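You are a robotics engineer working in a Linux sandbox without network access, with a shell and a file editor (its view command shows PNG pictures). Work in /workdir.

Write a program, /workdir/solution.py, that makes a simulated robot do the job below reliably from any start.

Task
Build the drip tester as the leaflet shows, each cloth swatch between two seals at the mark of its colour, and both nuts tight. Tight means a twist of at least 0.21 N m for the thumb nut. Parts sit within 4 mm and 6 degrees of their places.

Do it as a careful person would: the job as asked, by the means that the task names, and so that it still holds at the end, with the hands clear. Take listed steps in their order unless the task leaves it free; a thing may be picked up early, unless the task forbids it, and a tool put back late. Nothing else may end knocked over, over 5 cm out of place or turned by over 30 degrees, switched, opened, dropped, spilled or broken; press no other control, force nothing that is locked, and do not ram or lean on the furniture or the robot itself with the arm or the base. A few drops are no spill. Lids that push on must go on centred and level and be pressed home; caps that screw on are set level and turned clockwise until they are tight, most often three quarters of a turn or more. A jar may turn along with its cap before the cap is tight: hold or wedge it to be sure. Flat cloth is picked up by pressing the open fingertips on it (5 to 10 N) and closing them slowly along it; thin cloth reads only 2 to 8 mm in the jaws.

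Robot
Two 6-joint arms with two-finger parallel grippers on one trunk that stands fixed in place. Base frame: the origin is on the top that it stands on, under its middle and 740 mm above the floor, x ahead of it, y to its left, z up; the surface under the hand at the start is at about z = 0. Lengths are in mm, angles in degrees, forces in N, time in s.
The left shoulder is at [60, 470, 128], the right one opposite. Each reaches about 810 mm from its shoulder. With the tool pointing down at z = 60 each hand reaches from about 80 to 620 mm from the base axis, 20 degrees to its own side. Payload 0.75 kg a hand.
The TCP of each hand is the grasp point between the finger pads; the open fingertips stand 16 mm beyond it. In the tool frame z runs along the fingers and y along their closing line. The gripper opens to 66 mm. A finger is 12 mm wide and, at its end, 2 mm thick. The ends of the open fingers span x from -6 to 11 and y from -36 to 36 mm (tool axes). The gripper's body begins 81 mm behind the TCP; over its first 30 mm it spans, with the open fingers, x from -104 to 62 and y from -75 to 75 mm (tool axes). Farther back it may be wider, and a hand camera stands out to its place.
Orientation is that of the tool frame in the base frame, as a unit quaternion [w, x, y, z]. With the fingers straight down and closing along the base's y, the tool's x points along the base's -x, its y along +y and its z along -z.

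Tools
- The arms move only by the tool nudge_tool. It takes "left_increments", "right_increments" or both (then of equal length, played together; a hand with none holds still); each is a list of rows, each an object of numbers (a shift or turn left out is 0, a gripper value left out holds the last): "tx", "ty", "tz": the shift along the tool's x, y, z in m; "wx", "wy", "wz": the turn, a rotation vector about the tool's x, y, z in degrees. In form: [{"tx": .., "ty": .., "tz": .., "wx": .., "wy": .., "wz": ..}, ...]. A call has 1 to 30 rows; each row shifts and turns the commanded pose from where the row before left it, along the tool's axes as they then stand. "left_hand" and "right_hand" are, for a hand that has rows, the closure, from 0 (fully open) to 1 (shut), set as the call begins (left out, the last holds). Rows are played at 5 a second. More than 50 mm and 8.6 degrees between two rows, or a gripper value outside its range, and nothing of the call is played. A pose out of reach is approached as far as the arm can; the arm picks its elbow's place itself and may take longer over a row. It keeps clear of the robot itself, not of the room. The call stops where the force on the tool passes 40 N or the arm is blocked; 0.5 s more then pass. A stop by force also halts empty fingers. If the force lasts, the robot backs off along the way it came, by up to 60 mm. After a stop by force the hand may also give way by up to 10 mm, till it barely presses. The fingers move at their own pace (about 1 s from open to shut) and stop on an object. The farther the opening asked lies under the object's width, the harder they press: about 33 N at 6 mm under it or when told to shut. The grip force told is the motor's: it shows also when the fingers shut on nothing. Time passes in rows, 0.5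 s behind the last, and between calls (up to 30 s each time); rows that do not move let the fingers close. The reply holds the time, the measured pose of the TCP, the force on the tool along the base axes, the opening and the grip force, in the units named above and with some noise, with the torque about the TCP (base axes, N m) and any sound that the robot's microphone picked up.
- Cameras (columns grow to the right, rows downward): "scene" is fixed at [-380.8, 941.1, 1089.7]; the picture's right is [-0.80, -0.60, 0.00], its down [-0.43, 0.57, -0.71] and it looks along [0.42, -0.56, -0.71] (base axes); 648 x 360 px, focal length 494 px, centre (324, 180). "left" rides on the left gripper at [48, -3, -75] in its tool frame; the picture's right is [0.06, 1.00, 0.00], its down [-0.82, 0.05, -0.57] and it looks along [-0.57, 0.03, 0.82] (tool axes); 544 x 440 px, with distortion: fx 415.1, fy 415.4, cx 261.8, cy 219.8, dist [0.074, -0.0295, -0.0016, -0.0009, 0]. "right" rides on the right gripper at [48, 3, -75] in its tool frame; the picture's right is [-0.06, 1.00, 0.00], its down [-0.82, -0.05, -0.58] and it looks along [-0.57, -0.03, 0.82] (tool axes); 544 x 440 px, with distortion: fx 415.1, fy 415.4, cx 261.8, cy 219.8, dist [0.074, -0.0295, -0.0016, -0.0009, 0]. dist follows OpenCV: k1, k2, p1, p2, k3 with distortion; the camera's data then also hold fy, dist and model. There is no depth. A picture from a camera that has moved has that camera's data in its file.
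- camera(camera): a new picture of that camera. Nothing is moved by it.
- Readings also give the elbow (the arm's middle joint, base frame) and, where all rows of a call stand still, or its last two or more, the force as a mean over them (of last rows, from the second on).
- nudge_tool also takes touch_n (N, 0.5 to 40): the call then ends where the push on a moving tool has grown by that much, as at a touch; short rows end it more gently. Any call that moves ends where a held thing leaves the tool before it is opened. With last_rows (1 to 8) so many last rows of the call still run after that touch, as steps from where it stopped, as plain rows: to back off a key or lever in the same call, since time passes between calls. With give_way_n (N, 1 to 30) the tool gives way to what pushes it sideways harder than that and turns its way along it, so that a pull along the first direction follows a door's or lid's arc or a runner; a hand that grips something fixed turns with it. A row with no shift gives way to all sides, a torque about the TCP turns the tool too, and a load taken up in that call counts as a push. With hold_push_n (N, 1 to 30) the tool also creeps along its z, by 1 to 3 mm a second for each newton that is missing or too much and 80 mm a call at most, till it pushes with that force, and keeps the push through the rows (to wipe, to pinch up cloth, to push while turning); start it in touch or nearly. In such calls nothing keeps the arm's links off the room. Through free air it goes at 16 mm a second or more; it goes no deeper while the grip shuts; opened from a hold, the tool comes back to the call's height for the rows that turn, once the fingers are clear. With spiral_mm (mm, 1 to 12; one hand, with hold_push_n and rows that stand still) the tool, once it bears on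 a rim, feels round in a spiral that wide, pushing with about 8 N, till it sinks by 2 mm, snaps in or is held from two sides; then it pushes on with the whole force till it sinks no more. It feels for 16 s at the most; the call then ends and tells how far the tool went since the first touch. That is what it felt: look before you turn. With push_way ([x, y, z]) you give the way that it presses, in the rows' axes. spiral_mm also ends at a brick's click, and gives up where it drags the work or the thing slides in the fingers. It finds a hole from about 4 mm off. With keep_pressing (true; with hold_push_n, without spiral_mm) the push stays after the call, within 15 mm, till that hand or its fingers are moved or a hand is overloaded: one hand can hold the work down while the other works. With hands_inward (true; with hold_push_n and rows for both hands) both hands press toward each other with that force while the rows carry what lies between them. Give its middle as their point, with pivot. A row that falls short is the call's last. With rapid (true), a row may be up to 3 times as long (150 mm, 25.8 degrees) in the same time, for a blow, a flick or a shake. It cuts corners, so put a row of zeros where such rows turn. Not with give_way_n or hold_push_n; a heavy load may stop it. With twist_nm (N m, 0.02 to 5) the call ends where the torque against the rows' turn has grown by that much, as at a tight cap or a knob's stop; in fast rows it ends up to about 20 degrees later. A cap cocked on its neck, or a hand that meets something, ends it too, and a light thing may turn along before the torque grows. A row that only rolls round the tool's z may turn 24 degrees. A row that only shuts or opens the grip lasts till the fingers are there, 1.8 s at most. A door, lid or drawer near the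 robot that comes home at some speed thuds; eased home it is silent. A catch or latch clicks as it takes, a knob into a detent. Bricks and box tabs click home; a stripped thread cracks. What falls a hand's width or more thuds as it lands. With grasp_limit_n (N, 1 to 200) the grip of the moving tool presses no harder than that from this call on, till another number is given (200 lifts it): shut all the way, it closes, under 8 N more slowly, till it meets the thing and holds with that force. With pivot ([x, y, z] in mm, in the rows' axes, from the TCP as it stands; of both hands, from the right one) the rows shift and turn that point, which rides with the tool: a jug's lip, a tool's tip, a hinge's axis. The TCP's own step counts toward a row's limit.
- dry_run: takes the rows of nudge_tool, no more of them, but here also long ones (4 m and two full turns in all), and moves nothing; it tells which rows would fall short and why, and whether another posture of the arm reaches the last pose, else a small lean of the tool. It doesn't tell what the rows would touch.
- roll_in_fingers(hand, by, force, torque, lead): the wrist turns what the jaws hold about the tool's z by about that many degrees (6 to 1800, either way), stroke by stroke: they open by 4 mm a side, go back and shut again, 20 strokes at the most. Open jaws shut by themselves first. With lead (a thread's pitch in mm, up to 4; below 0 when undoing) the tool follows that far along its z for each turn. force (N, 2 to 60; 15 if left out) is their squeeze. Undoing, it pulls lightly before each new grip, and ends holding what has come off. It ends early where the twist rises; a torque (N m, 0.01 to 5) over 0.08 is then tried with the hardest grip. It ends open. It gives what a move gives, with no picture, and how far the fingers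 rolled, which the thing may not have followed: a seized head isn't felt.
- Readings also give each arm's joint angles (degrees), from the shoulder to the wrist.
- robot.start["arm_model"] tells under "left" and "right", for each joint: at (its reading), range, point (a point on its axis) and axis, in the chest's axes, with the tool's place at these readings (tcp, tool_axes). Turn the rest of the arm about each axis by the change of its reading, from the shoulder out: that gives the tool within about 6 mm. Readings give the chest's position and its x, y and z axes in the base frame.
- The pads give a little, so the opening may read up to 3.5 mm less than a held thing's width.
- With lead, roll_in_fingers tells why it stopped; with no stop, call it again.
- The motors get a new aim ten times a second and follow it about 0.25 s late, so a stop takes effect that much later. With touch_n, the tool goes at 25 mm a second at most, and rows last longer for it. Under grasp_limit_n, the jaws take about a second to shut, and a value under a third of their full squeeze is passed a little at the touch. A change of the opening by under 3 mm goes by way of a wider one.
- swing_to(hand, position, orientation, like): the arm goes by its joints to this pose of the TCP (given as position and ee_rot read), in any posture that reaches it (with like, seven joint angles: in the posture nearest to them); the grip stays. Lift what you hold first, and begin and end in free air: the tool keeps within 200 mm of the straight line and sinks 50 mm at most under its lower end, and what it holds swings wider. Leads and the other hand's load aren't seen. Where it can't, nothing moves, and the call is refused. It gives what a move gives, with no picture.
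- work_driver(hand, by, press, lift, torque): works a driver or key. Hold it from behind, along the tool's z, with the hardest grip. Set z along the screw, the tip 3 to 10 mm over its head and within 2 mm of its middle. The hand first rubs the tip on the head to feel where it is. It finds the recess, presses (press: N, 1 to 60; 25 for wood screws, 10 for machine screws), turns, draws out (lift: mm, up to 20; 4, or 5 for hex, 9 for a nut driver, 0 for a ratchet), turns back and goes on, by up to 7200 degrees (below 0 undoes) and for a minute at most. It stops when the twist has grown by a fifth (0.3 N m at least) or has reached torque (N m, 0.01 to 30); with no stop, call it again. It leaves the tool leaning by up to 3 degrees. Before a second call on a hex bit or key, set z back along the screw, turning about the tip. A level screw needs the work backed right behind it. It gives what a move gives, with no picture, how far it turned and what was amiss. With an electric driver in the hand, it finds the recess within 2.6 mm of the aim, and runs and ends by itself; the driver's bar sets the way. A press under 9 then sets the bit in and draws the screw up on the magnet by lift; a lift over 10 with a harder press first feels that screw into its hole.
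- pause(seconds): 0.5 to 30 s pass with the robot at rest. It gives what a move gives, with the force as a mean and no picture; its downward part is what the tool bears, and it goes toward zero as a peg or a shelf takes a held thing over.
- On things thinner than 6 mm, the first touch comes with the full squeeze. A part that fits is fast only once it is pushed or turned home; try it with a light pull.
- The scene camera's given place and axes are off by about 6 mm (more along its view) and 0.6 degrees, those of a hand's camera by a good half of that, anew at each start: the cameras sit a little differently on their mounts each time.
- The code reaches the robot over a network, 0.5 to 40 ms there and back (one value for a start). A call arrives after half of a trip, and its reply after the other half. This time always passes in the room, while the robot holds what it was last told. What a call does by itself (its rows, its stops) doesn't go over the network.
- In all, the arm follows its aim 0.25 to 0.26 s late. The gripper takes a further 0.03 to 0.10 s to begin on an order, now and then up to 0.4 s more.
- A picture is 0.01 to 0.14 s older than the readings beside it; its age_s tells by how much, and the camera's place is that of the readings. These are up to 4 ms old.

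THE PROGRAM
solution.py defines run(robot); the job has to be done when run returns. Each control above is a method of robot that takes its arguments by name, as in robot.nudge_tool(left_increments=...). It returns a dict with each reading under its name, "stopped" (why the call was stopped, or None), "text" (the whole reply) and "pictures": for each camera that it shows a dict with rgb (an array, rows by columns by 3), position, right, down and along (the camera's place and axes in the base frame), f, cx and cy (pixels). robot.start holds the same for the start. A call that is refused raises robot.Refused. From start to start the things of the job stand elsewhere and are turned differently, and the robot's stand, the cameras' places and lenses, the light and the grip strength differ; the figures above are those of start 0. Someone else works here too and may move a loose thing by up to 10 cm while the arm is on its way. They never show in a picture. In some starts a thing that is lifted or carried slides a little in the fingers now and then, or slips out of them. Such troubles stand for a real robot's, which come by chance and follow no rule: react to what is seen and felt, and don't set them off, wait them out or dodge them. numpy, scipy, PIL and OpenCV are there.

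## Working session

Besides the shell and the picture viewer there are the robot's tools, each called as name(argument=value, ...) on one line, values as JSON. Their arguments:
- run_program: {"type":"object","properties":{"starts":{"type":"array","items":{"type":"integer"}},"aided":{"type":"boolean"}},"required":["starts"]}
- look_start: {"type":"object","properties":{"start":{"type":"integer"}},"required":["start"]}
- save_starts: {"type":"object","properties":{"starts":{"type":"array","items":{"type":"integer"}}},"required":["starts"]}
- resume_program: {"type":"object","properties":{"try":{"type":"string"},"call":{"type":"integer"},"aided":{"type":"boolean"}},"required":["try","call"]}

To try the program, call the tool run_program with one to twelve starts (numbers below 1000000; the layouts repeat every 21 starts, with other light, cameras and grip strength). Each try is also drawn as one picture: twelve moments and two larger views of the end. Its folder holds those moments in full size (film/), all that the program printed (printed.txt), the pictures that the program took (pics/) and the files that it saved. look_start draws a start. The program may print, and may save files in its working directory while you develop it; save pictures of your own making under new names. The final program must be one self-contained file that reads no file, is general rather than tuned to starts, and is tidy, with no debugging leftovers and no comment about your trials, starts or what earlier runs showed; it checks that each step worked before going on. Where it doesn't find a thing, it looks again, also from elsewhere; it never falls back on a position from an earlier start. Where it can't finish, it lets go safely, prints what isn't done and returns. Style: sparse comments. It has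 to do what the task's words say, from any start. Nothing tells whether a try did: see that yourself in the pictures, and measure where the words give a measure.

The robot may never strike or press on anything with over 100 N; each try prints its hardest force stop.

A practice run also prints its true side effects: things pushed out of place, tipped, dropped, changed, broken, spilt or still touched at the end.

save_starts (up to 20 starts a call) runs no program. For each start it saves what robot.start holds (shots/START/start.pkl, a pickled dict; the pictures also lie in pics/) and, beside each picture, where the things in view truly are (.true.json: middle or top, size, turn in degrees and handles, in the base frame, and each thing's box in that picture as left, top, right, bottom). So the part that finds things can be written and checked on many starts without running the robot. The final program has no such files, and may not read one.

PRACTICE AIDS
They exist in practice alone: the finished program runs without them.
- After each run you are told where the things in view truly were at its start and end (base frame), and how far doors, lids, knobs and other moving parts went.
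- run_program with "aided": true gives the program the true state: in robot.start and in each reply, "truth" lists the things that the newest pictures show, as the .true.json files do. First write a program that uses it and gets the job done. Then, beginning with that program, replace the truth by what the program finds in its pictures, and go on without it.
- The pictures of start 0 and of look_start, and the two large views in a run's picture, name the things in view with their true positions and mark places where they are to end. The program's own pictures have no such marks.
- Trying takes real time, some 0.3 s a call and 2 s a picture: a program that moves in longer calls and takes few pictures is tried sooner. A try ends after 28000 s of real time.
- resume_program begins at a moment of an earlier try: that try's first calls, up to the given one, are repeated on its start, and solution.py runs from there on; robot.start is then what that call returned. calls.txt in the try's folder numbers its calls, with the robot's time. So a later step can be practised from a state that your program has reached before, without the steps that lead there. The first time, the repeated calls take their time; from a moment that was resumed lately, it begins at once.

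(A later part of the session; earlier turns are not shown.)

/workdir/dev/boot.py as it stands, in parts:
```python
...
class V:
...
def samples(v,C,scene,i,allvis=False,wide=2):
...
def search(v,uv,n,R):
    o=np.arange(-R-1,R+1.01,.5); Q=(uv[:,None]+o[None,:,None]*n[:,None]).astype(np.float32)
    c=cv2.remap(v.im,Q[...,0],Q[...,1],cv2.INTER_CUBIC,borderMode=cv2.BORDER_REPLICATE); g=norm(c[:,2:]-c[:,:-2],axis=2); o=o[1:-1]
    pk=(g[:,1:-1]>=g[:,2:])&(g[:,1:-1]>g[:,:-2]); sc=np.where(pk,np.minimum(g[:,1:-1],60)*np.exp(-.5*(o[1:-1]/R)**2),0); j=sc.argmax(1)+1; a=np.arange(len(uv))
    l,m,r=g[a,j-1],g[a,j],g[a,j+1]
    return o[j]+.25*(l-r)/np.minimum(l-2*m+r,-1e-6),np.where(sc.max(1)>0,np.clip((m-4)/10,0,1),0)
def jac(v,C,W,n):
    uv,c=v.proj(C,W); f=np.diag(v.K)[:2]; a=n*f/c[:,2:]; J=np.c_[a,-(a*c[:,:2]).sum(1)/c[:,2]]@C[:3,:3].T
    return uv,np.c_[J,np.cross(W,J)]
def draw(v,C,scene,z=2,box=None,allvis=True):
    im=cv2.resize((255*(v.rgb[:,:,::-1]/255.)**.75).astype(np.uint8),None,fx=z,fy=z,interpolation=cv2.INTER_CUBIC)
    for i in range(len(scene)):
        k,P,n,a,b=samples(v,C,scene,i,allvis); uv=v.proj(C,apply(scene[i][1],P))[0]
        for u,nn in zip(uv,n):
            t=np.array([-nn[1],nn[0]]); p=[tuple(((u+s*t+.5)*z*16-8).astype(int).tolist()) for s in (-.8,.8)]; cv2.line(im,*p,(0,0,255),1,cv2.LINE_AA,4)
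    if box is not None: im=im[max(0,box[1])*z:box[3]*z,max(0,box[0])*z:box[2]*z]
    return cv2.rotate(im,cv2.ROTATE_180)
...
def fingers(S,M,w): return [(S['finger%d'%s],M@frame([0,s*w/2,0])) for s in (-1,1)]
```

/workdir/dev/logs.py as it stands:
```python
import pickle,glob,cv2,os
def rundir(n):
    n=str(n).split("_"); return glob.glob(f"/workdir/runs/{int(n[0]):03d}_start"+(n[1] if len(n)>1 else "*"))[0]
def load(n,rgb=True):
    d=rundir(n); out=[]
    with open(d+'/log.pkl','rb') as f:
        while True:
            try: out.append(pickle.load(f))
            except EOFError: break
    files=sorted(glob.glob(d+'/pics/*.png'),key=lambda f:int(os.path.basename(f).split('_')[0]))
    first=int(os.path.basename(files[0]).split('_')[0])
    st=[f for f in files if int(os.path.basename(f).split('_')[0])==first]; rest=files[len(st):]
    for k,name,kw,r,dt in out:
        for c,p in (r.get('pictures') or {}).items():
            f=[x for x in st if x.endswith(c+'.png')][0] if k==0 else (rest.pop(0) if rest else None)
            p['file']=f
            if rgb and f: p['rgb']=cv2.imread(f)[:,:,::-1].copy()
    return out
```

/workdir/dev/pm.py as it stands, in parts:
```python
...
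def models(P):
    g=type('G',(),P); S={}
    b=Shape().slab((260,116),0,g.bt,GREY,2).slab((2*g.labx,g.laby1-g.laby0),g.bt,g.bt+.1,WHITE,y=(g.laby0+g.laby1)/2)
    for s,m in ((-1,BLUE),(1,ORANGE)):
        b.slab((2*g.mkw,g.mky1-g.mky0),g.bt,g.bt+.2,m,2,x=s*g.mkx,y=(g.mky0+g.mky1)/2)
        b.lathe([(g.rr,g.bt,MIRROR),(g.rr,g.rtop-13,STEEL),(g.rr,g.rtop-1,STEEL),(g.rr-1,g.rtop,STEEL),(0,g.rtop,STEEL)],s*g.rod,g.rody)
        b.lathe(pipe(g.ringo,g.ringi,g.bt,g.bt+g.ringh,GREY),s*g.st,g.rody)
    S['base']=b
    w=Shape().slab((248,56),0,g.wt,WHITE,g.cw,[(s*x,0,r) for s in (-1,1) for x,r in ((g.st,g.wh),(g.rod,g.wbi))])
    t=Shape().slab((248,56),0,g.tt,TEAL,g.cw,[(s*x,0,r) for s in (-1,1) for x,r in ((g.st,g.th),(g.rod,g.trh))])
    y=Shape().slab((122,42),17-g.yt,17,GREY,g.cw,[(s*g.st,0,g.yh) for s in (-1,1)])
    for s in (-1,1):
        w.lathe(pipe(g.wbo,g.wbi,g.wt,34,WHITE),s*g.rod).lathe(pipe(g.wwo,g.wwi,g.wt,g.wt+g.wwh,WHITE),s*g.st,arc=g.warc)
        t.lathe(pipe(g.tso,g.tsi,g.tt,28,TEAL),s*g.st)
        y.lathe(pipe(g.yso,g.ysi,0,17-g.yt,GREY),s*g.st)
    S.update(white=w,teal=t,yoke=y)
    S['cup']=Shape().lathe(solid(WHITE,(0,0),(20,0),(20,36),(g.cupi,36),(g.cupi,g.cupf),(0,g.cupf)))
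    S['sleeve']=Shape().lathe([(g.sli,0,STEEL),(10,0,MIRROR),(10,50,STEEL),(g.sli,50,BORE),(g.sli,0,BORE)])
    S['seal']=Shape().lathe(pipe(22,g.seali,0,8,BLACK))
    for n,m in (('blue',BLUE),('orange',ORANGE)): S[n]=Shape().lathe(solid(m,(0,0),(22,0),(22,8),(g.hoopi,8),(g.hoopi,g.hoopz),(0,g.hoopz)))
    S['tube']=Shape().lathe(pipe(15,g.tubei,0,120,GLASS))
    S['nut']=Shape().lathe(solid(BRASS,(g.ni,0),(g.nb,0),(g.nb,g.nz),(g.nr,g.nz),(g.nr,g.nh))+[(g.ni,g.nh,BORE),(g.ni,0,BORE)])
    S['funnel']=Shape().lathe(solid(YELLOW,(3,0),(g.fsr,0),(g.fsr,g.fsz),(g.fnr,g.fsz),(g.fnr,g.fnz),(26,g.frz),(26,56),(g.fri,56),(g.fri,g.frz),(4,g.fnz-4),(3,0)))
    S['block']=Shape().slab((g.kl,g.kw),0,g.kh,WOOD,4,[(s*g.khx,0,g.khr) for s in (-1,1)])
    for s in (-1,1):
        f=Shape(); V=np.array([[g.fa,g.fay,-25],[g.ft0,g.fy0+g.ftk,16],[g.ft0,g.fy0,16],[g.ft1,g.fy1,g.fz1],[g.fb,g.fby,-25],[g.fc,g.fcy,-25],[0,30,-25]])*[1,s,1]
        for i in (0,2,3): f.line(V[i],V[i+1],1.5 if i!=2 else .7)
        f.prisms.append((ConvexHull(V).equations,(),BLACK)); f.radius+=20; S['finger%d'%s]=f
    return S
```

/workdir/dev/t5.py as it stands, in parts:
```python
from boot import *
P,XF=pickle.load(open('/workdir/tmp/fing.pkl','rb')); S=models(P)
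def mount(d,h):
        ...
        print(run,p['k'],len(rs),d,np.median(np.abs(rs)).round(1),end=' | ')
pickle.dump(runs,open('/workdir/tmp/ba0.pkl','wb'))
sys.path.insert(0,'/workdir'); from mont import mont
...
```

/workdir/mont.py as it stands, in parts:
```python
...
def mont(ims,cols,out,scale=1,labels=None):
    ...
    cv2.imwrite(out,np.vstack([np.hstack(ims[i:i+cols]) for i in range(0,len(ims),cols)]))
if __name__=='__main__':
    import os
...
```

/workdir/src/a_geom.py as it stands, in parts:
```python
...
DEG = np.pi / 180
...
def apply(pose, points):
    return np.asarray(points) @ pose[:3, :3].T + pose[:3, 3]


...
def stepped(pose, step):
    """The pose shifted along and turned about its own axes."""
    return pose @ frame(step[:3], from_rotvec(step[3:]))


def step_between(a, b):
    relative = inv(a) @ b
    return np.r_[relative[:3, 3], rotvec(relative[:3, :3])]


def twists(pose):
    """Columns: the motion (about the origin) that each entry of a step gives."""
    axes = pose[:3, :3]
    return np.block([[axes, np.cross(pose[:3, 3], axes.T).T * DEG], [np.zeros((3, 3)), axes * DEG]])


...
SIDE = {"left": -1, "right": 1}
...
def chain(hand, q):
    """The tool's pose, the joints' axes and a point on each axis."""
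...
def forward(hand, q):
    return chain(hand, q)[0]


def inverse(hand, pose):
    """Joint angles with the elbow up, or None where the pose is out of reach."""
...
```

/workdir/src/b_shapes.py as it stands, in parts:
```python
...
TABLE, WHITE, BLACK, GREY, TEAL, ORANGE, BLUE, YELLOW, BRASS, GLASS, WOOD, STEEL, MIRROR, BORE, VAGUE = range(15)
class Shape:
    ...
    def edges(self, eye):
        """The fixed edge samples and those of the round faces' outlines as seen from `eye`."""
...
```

View /workdir/tmp/m.png

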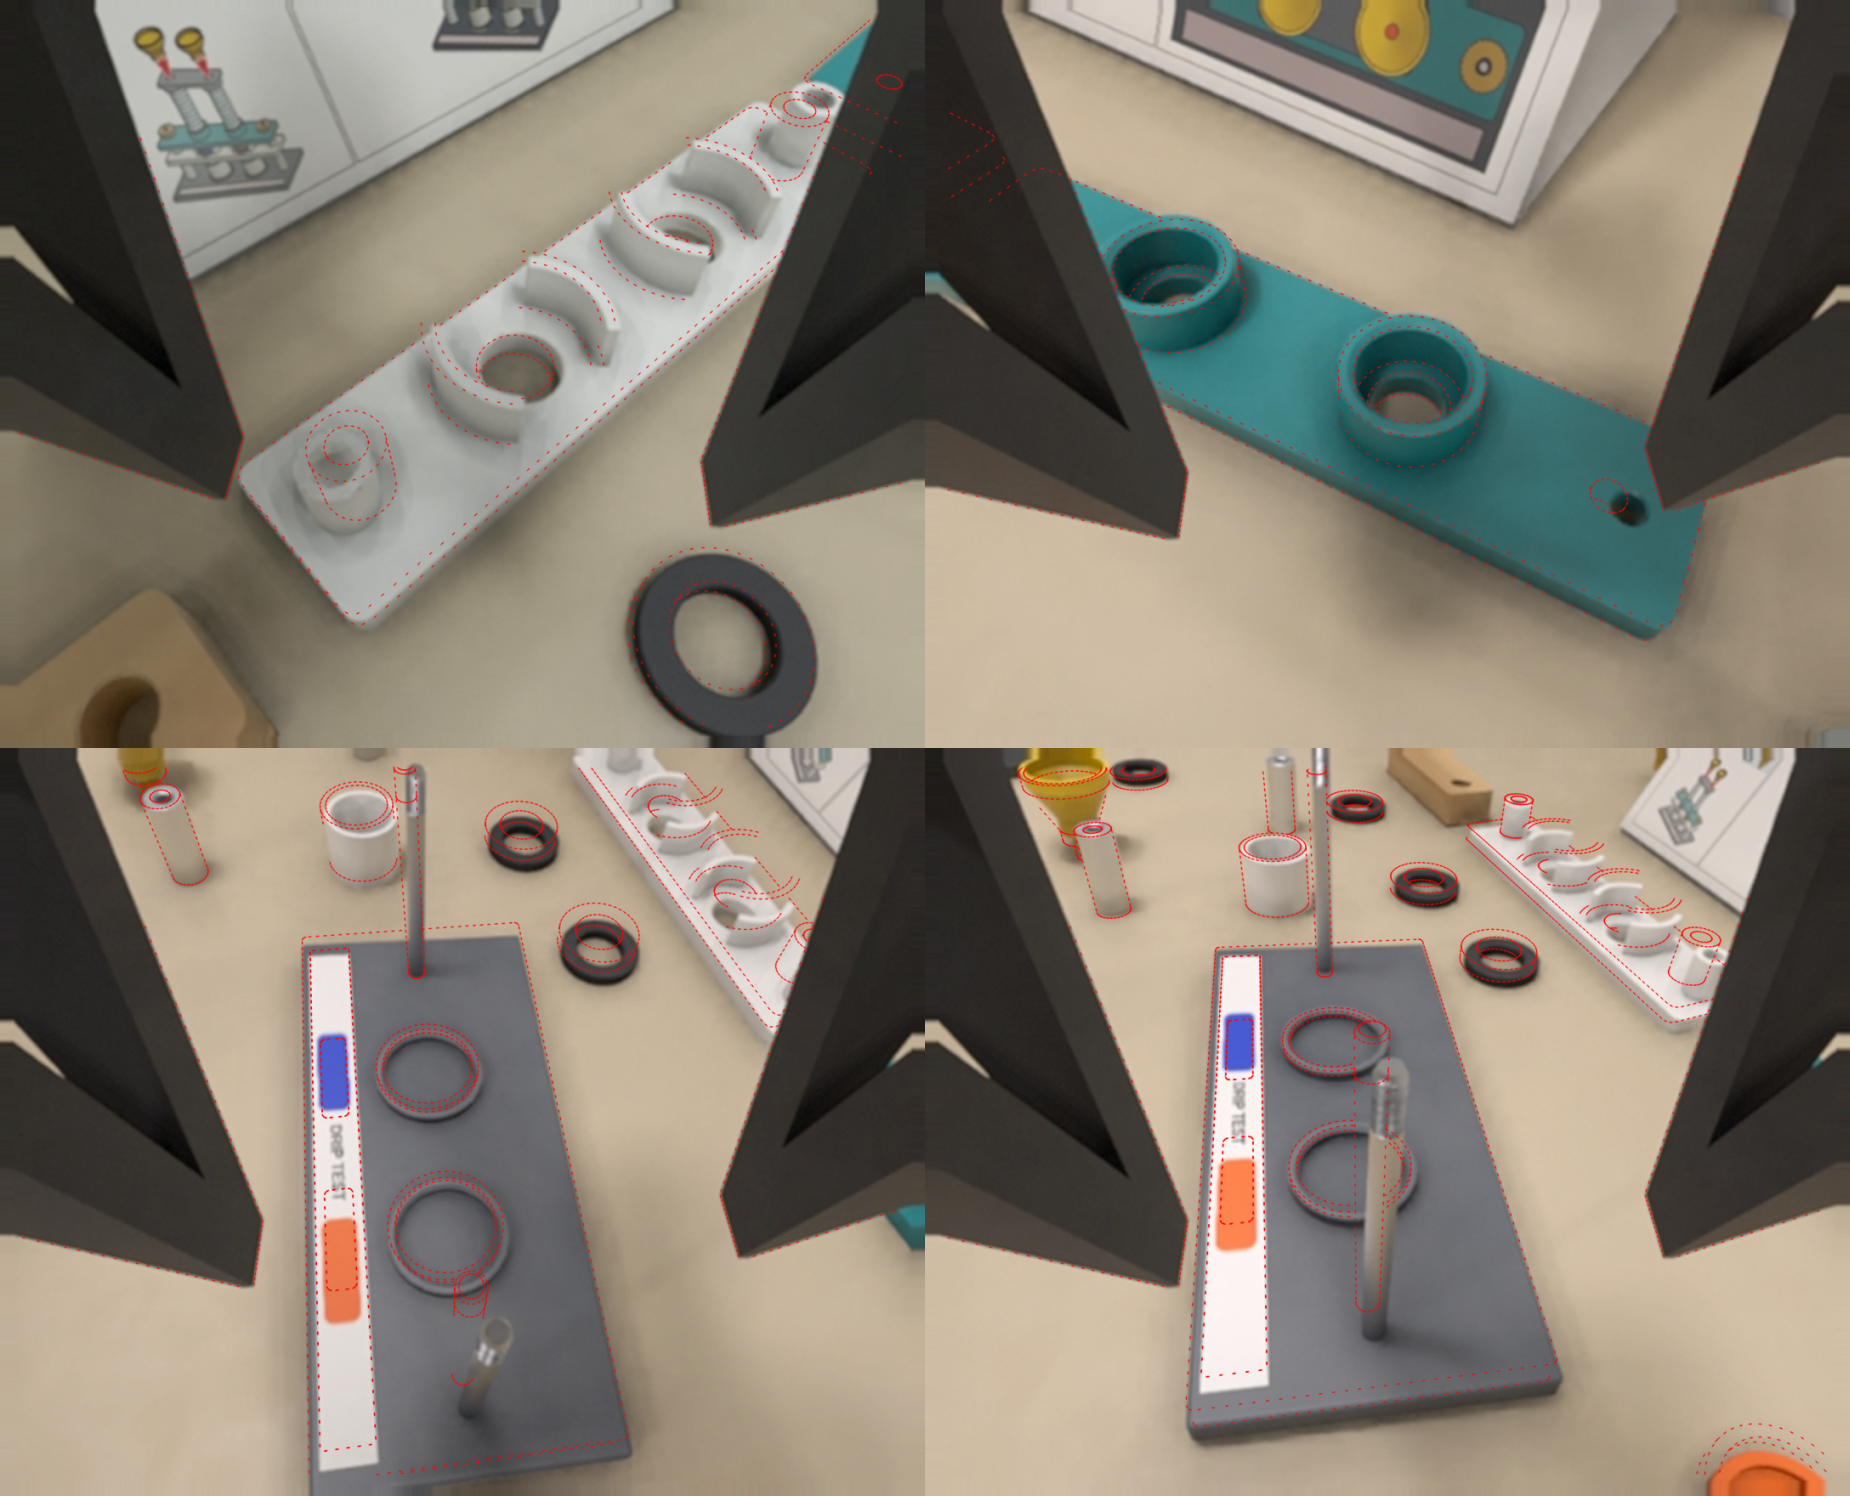

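```bash
cd /workdir/dev; python3 - <<'EOF'
s=open('pm.py').read()
s=s.replace("f.prisms.append((ConvexHull(V).equations,(),BLACK)); f.radius+=20;","H=np.vstack([V[1:4],V[1]+1.6*(V[0]-V[1]),V[3]+1.6*(V[4]-V[3]),[-20,s*70,-50],[15,s*70,-50]]); f.prisms.append((ConvexHull(H).equations,(),BLACK)); f.radius+=70;")
open('pm.py','w').write(s)
EOF
cat >> boot.py <<'EOF'
def gravity(h,q):
    M,ax,pt=chain(h,q); com=[(pt[1]+pt[2])/2,(pt[2]+pt[3])/2,apply(M,[-10,0,-110])]; m=[.9,.8,.9]; tau=np.zeros(6)
    for j,first in enumerate((0,0,1,2,2,2)):
        tau[j]=sum(ax[j]@np.cross(c-pt[j],[0,0,-9.81*mm])/1000 for c,mm in zip(com[first:],m[first:]))
    return tau
def jtw(h,q):
    M,ax,pt=chain(h,q); return np.vstack([np.cross(pt,ax).T,ax.T])*DEG
EOF
cat > t6.py <<'EOF'
from boot import *
import scipy.linalg as sl
P,XF=pickle.load(open('/workdir/tmp/fing.pkl','rb')); P.update(rod=106,rody=1,mkx=44,mky0=-51,mky1=-36,wwh=21)
runs=pickle.load(open('/workdir/tmp/ba0.pkl','rb'))
runs['6_7']['pics']=[p for p in runs['6_7']['pics']]
def feats(p):
    t=gravity(p['h'],p['q']); return np.c_[np.eye(6),np.diag(t)[:,1:5]]
KS=np.r_[[2]*6,.3,.5,2,2]
for run,R in runs.items():
    R['kin']={}; R['pics']=[p for p in R['pics']]
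    for p in R['pics']: p['q']=inverse(p['h'],p['read']); p['e']=np.zeros(6)
    for h in SIDE:
        ps=[p for p in R['pics'] if p['h']==h and p['n']>100]; x=np.zeros(10)
        A=np.array([inv(twists(p['read']))@jtw(h,p['q'])@feats(p) for p in ps])/np.array([2,2,2,.4,.4,.4])[:,None]; b=np.array([step_between(p['read'],p['C']@inv(p['X'])) for p in ps])/[2,2,2,.4,.4,.4]
        for it in range(20):
            w=1/(1+(norm(A@x-b,axis=1)/2)**2) if it else np.ones(len(b)); Aw=(A*w[:,None,None]).reshape(-1,10); x=np.linalg.solve(Aw.T@A.reshape(-1,10)+np.diag(1/KS**2),Aw.T@b.ravel())
        R['kin'][h]=np.r_[x,np.zeros(6)]
    R['d']=np.zeros((len(R['objs']),3))
def tool(R,p): return stepped(forward(p['h'],p['q']+feats(p)@R['kin'][p['h']][:10]),p['e'])
def mnt(R,p): return stepped(p['X'],R['kin'][p['h']][10:])
def cam(R,p): return tool(R,p)@mnt(R,p)
def objs(R): return [(n,stepped(M,[d[0],d[1],0,0,0,d[2]])) for (n,M),d in zip(R['objs'],R['d'])]
def scene_of(R,p,S): return [(S[n],M) for n,M in objs(R)]+fingers(S,tool(R,p),65.9)
keys='rod st bt rr rody rtop ringo ringi ringh labx laby0 laby1 mkx mkw mky0 mky1 wt wh wbo wbi wwi wwo wwh tt th trh tso tsi yt yh yso cupi sli seali hoopi hoopz tubei fsr fsz fnr fnz frz fri'.split()
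def step(Rr,es,allvis,dims=True):
    S=models(P); Sd={}
    nk=len(keys); N=nk; off={}
    for run,R in runs.items():
        off[run]=N; N+=32+R['d'].size+6*len(R['pics'])
    H=np.zeros((N,N)); g=np.zeros(N); sig=[np.full(nk,3. if dims else 1e-4)]; cur=[np.zeros(nk)]
    Sk=[models({**P,k:P[k]+1e-4}) for k in keys] if dims else []
    dep={n:[i for i,s in enumerate(Sk) if len(s[n].points)==len(S[n].points) and np.abs(s[n].points-S[n].points).max()>0] for n in S}
    stat={}
    for run,R in runs.items():
        o=off[run]; sig+=[np.r_[KS,.3,.3,.5,.3,.3,.3]]*2+[np.tile([.4,.4,.4],len(R['d'])),np.tile(es,len(R['pics']))]; cur+=[R['kin']['left'],R['kin']['right'],R['d'].ravel()]+[p['e'] for p in R['pics']]
        for j,p in enumerate(R['pics']):
            C=cam(R,p); sc=scene_of(R,p,S); v=p['v']; rs=[]; h=p['h']
            B=np.c_[jtw(h,p['q'])@feats(p),twists(C),twists(tool(R,p))]; ik=o+16*(h=='right'); ie=o+32+R['d'].size+6*j
            for i,(n,M) in enumerate(objs(R)):
                if n=='tube' and run=='5' and 0: continue
                k,Pp,nn,a,b=samples(v,C,sc,i,allvis)
                if len(k)<5: continue
                uv,J=jac(v,C,apply(M,Pp),nn); r,w=search(v,uv,nn,Rr); w=w/(1+(r/(Rr/4))**2)**2/4*np.where(a==b,.3,1); rs+=list(r[a!=b]); stat.setdefault(n,[]).extend(r[a!=b])
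                eye=apply(inv(M),C[:3,3]); cols=[];ids=[]
                for q in dep[n]:
                    E=Sk[q][n].edges(eye)[0]
                    if len(E)==len(S[n].edges(eye)[0]): cols.append((((E[k]-Pp)@M[:3,:3].T)*J[:,:3]).sum(1)*1e4); ids.append(q)
                A=np.column_stack(cols+[-J@B,J@twists(M)[:,[0,1,5]]]); idx=np.r_[ids,ik:ik+16,ie:ie+6,o+32+3*i:o+35+3*i].astype(int)
                H[np.ix_(idx,idx)]+=A.T@(A*w[:,None]); g[idx]+=A.T@(w*r)
            p['res']=np.median(np.abs(rs)) if rs else 0; p['n']=len(rs)
    sig=np.concatenate(sig); H+=np.diag(1/sig**2); g-=np.concatenate(cur)/sig**2; dx=sl.solve(H,g,assume_a='pos')
    for k,e in zip(keys,dx): P[k]+=e
    for run,R in runs.items():
        o=off[run]; R['kin']['left']+=dx[o:o+16]; R['kin']['right']+=dx[o+16:o+32]; R['d']+=dx[o+32:o+32+R['d'].size].reshape(-1,3)
        for j,p in enumerate(R['pics']): p['e']=p['e']+dx[o+32+R['d'].size+6*j:][:6]
    print(Rr,np.percentile([p['res'] for R in runs.values() for p in R['pics']],[50,90]),flush=True); return stat
if __name__=='__main__':
    es=np.array([1.5,1.5,1.5,.4,.4,.4])
    for Rr,av,dm in ((12,0,0),(10,0,0),(8,0,1),(8,0,1),(6,0,1),(6,0,1),(5,1,1),(4,1,1),(3,1,1),(3,1,1),(2,1,1)): stat=step(Rr,es,av,dm)
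    print({k:round(float(P[k]),1) for k in keys}); print({n:round(float(np.median(np.abs(r))),2) for n,r in stat.items()})
    for run,R in runs.items():
        for h in SIDE: print(run,h,R['kin'][h],np.std([p['e'] for p in R['pics'] if p['h']==h and p['n']>200],0))
    pickle.dump((P,runs),open('/workdir/tmp/ba1.pkl','wb'))
    sys.path.insert(0,'/workdir'); from mont import mont
    R=runs['5']; S=models(P); mont([draw(p['v'],cam(R,p),scene_of(R,p,S)) for p in R['pics'] if p['k'] in (8,53,37,97)],2,'/workdir/tmp/m.png',.85)
EOF
time python3 t6.py 2>&1 | tr -s ' ' | cut -c1-1000
```

```text
12 [1.57 3.55]
10 [0.75 2.5 ]
8 [0.62 1.93]
8 [0.38 1.37]
6 [0.31 0.99]
6 [0.26 0.82]
5 [0.24 0.65]
4 [0.23 0.6 ]
3 [0.22 0.56]
3 [0.22 0.5 ]
2 [0.21 0.45]
{'rod': 106.6, 'st': 40.0, 'bt': 13.4, 'rr': 3.9, 'rody': 0.0, 'rtop': 126.9, 'ringo': 23.6, 'ringi': 22.1, 'ringh': 2.6, 'labx': 120.8, 'laby0': -54.5, 'laby1': -34.0, 'mkx': 48.3, 'mkw': 21.2, 'mky0': -51.5, 'mky1': -37.1, 'wt': 10.0, 'wh': 13.3, 'wbo': 9.4, 'wbi': 5.7, 'wwi': 22.7, 'wwo': 27.0, 'wwh': 19.7, 'tt': 12.0, 'th': 11.7, 'trh': 5.6, 'tso': 20.0, 'tsi': 16.3, 'yt': 6.3, 'yh': 7.9, 'yso': 19.3, 'cupi': 17.0, 'sli': 5.0, 'seali': 13.5, 'hoopi': 18.0, 'hoopz': 7.2, 'tubei': 12.5, 'fsr': 4.4, 'fsz': 14.4, 'fnr': 11.4, 'fnz': 21.5, 'frz': 48.1, 'fri': 23.1}
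{'white': 0.27, 'teal': 0.38, 'seal': 0.42, 'cup': 0.35, 'sleeve': 0.34, 'funnel': 0.8, 'base': 0.16, 'blue': 0.27, 'yoke': 0.24, 'orange': 0.37, 'tube': 0.39}
5 left [-1.19 0.63 -1.18 1.63 2.24 0.28 -0.05 0.07 0.89 0.06 0.1 0.02 -0.03 0.1 -0.08 -0.17] [0.85 0.79 0.26 0.11 0.2 0.1 ]
5 right [ 1.61 0.21 0.32 -3.3 -0.89 1.75 -0.02 -0.1 0.29 0.12 0.14 0.05 -0.24 -0.02 0.02 -0.07] [0.92 0.18 0.5 0.19 0.17 0.15]
6_7 left [ 1.7 0.13 1.26 -2.69 -0.47 -0.08 -0. -0.41 0.42 0.72 -0.39 -0.12 -0.02 -0.12 -0.37 0.18] [0.55 0.46 0.82 0.21 0.12 0.09]
6_7 right [-0.41 -0.23 -0.44 0.61 0.7 -3.73 0.02 0.04 -0.02 0.39 -0.09 -0.01 -0.07 0.12 0.14 0.09] [0.28 0.2 0.25 0.06 0.04 0.06]
6_18 left [ 0.42 -0.51 -0.13 -0.57 -0.76 0.4 0.06 0.1 0.23 0.1 -0.09 0. -0.27 -0.07 -0.01 0.08] [0.3 0.43 0.37 0.11 0.07 0.07]
6_18 right [ 0.86 -0.62 0.42 -0.49 -1.03 1.75 0.08 -0.05 0.32 0.63 0.5 -0.03 -0.09 0.02 0.26 -0.28] [0.38 0.45 0.3 0.15 0.06 0.09]
real	2m12.940s
user	3m25.794s
sys	0m1.812s
```

View /workdir/tmp/m.png

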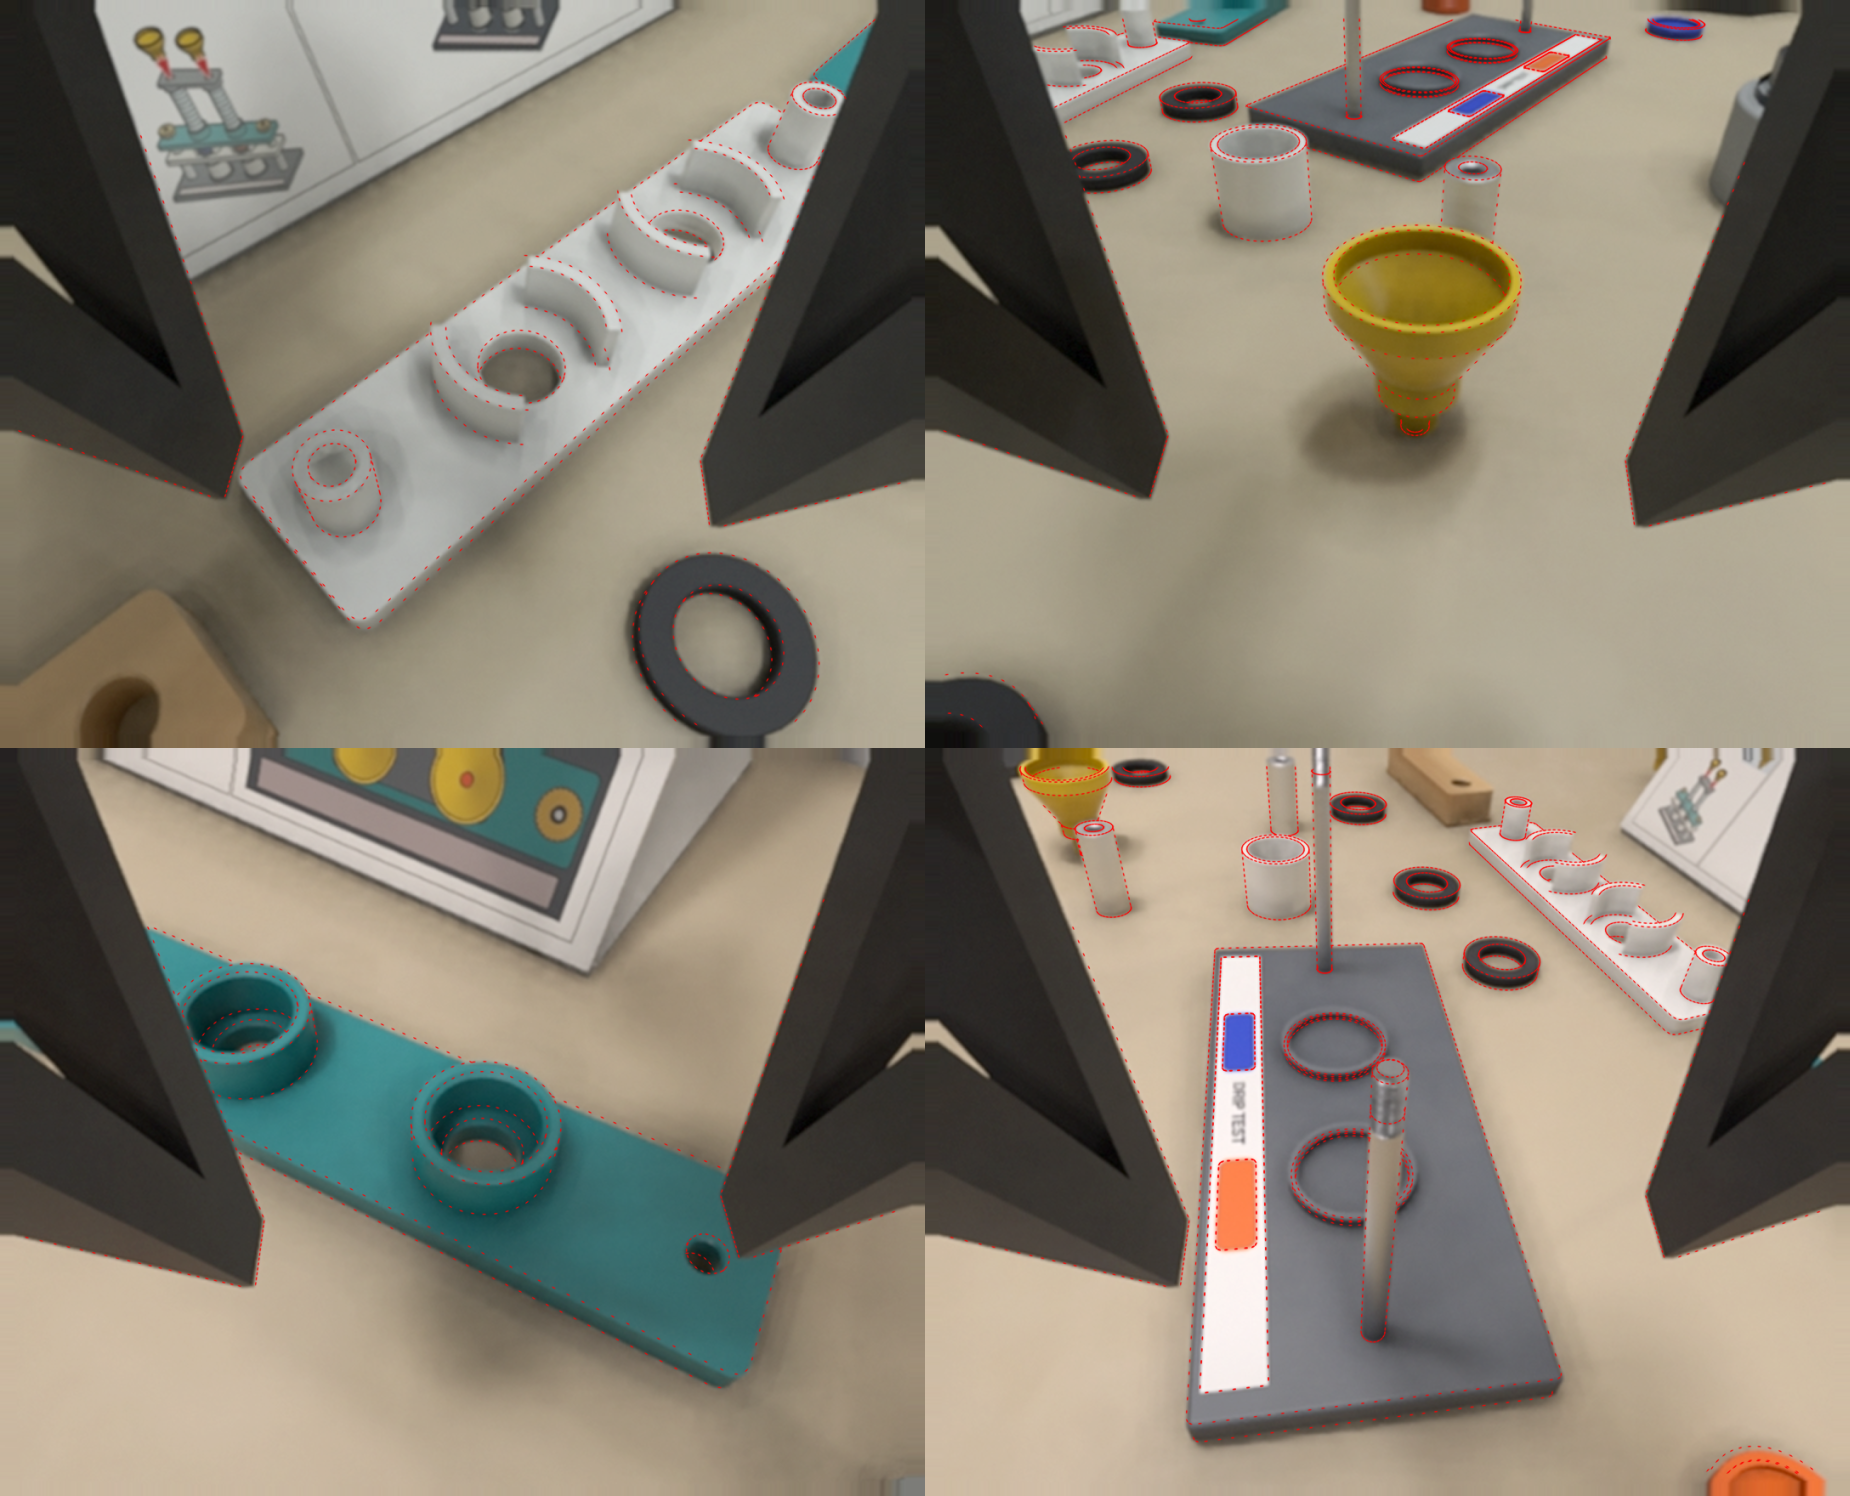

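```bash
cd /workdir; ls; ls src dev runs; cat src/a_geom.py
```

```text
dev
mont.py
pics
runs
shots
solution.py
src
start0
tmp
dev:
__pycache__
boot.py
crop.py
e2.py
e3.py
ex.py
kin.py
logs.py
pm.py
rec.py
show.py
t1.py
t2.py
t3.py
t4.py
t5.py
t6.py

runs:
003_start9
004_start9
005_start9
006_start18
006_start7

src:
a_geom.py
b_shapes.py
"""Builds the drip tester with two arms, guided by the hand cameras.

Lengths are in mm and angles in degrees; poses are 4x4 matrices in the base frame.
"""
import itertools

import cv2
import numpy as np
from numpy.linalg import inv, norm
from scipy.spatial import ConvexHull
from scipy.spatial.transform import Rotation

# ---------------------------------------------------------------- geometry

DEG = np.pi / 180
UP = np.array([0.0, 0.0, 1.0])


def rot_x(angle):
    c, s = np.cos(angle * DEG), np.sin(angle * DEG)
    return np.array([[1, 0, 0], [0, c, -s], [0, s, c]])


def rot_y(angle):
    c, s = np.cos(angle * DEG), np.sin(angle * DEG)
    return np.array([[c, 0, s], [0, 1, 0], [-s, 0, c]])


def rot_z(angle):
    c, s = np.cos(angle * DEG), np.sin(angle * DEG)
    return np.array([[c, -s, 0], [s, c, 0], [0, 0, 1]])


def frame(position=(0, 0, 0), rotation=np.eye(3)):
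    pose = np.eye(4)
    pose[:3, :3], pose[:3, 3] = rotation, position
    return pose


def shifted(pose, by):
    return frame(pose[:3, 3] + by, pose[:3, :3])


def apply(pose, points):
    return np.asarray(points) @ pose[:3, :3].T + pose[:3, 3]


def rotvec(rotation):
    return Rotation.from_matrix(rotation).as_rotvec(degrees=True)


def from_rotvec(vector):
    return Rotation.from_rotvec(vector, degrees=True).as_matrix()


def heading(vector):
    return np.arctan2(vector[1], vector[0]) / DEG


def wrap(angle):
    return (angle + 180) % 360 - 180


def angle_between(a, b):
    return np.arctan2(norm(np.cross(a, b)), np.dot(a, b)) / DEG


def stepped(pose, step):
    """The pose shifted along and turned about its own axes."""
    return pose @ frame(step[:3], from_rotvec(step[3:]))


def step_between(a, b):
    relative = inv(a) @ b
    return np.r_[relative[:3, 3], rotvec(relative[:3, :3])]


def twists(pose):
    """Columns: the motion (about the origin) that each entry of a step gives."""
    axes = pose[:3, :3]
    return np.block([[axes, np.cross(pose[:3, 3], axes.T).T * DEG], [np.zeros((3, 3)), axes * DEG]])


# -------------------------------------------------------------- kinematics

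SIDE = {"left": -1, "right": 1}
SHOULDER = {"left": np.array([60.0, 470, 128]), "right": np.array([60.0, -470, 128])}
UPPER_ARM, FOREARM, HAND = np.array([60.0, 0, 300]), 300.0, 199.7
JOINT_MIN = np.array([-175.0, -104, 2, -175, -105, -175])
JOINT_MAX = np.array([175.0, 70, 178, 175, 126, 175])
DOWN = np.diag([-1.0, 1, -1])


def chain(hand, q):
    """The tool's pose, the joints' axes and a point on each axis."""
    s = SIDE[hand]
    waist = rot_z(s * q[0])
    upper = waist @ rot_y(q[1])
    fore = upper @ rot_y(q[2])
    rolled = fore @ rot_z(s * q[3])
    tool = rolled @ rot_y(q[4]) @ rot_z(s * q[5])
    shoulder = SHOULDER[hand]
    elbow = shoulder + upper @ UPPER_ARM
    wrist = elbow + FOREARM * fore[:, 2]
    axes = np.array([s * UP, waist[:, 1], waist[:, 1], s * fore[:, 2], rolled[:, 1], s * tool[:, 2]])
    return frame(wrist + HAND * tool[:, 2], tool), axes, np.array([shoulder, shoulder, elbow, wrist, wrist, wrist])


def forward(hand, q):
    return chain(hand, q)[0]


def inverse(hand, pose):
    """Joint angles with the elbow up, or None where the pose is out of reach."""
    wrist = pose[:3, 3] - HAND * pose[:3, 2] - SHOULDER[hand]
    upper, reach = norm(UPPER_ARM), norm(wrist)
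    if not 60 < reach < upper + FOREARM - 1:
        return None
    crank = np.arctan2(UPPER_ARM[0], UPPER_ARM[2]) / DEG
    waist = heading(wrist)
    shoulder = (np.arccos(wrist[2] / reach)
                - np.arccos((upper**2 + reach**2 - FOREARM**2) / (2 * upper * reach))) / DEG - crank
    elbow = 180 + crank - np.arccos((upper**2 + FOREARM**2 - reach**2) / (2 * upper * FOREARM)) / DEG
    w = (rot_z(waist) @ rot_y(shoulder + elbow)).T @ pose[:3, :3]
    s = SIDE[hand]
    q = np.array([s * waist, shoulder, elbow, s * heading(w[:, 2]),
                  np.arccos(np.clip(w[2, 2], -1, 1)) / DEG, s * heading([-w[2, 0], w[2, 1]])])
    return q if np.all(q > JOINT_MIN) and np.all(q < JOINT_MAX) else None


def tool_pose(position, yaw, tilt=0):
    """The fingers point down, tilted toward the heading `yaw`; the camera rides behind."""
    return frame(position, rot_z(yaw) @ rot_y(-tilt) @ DOWN)
```

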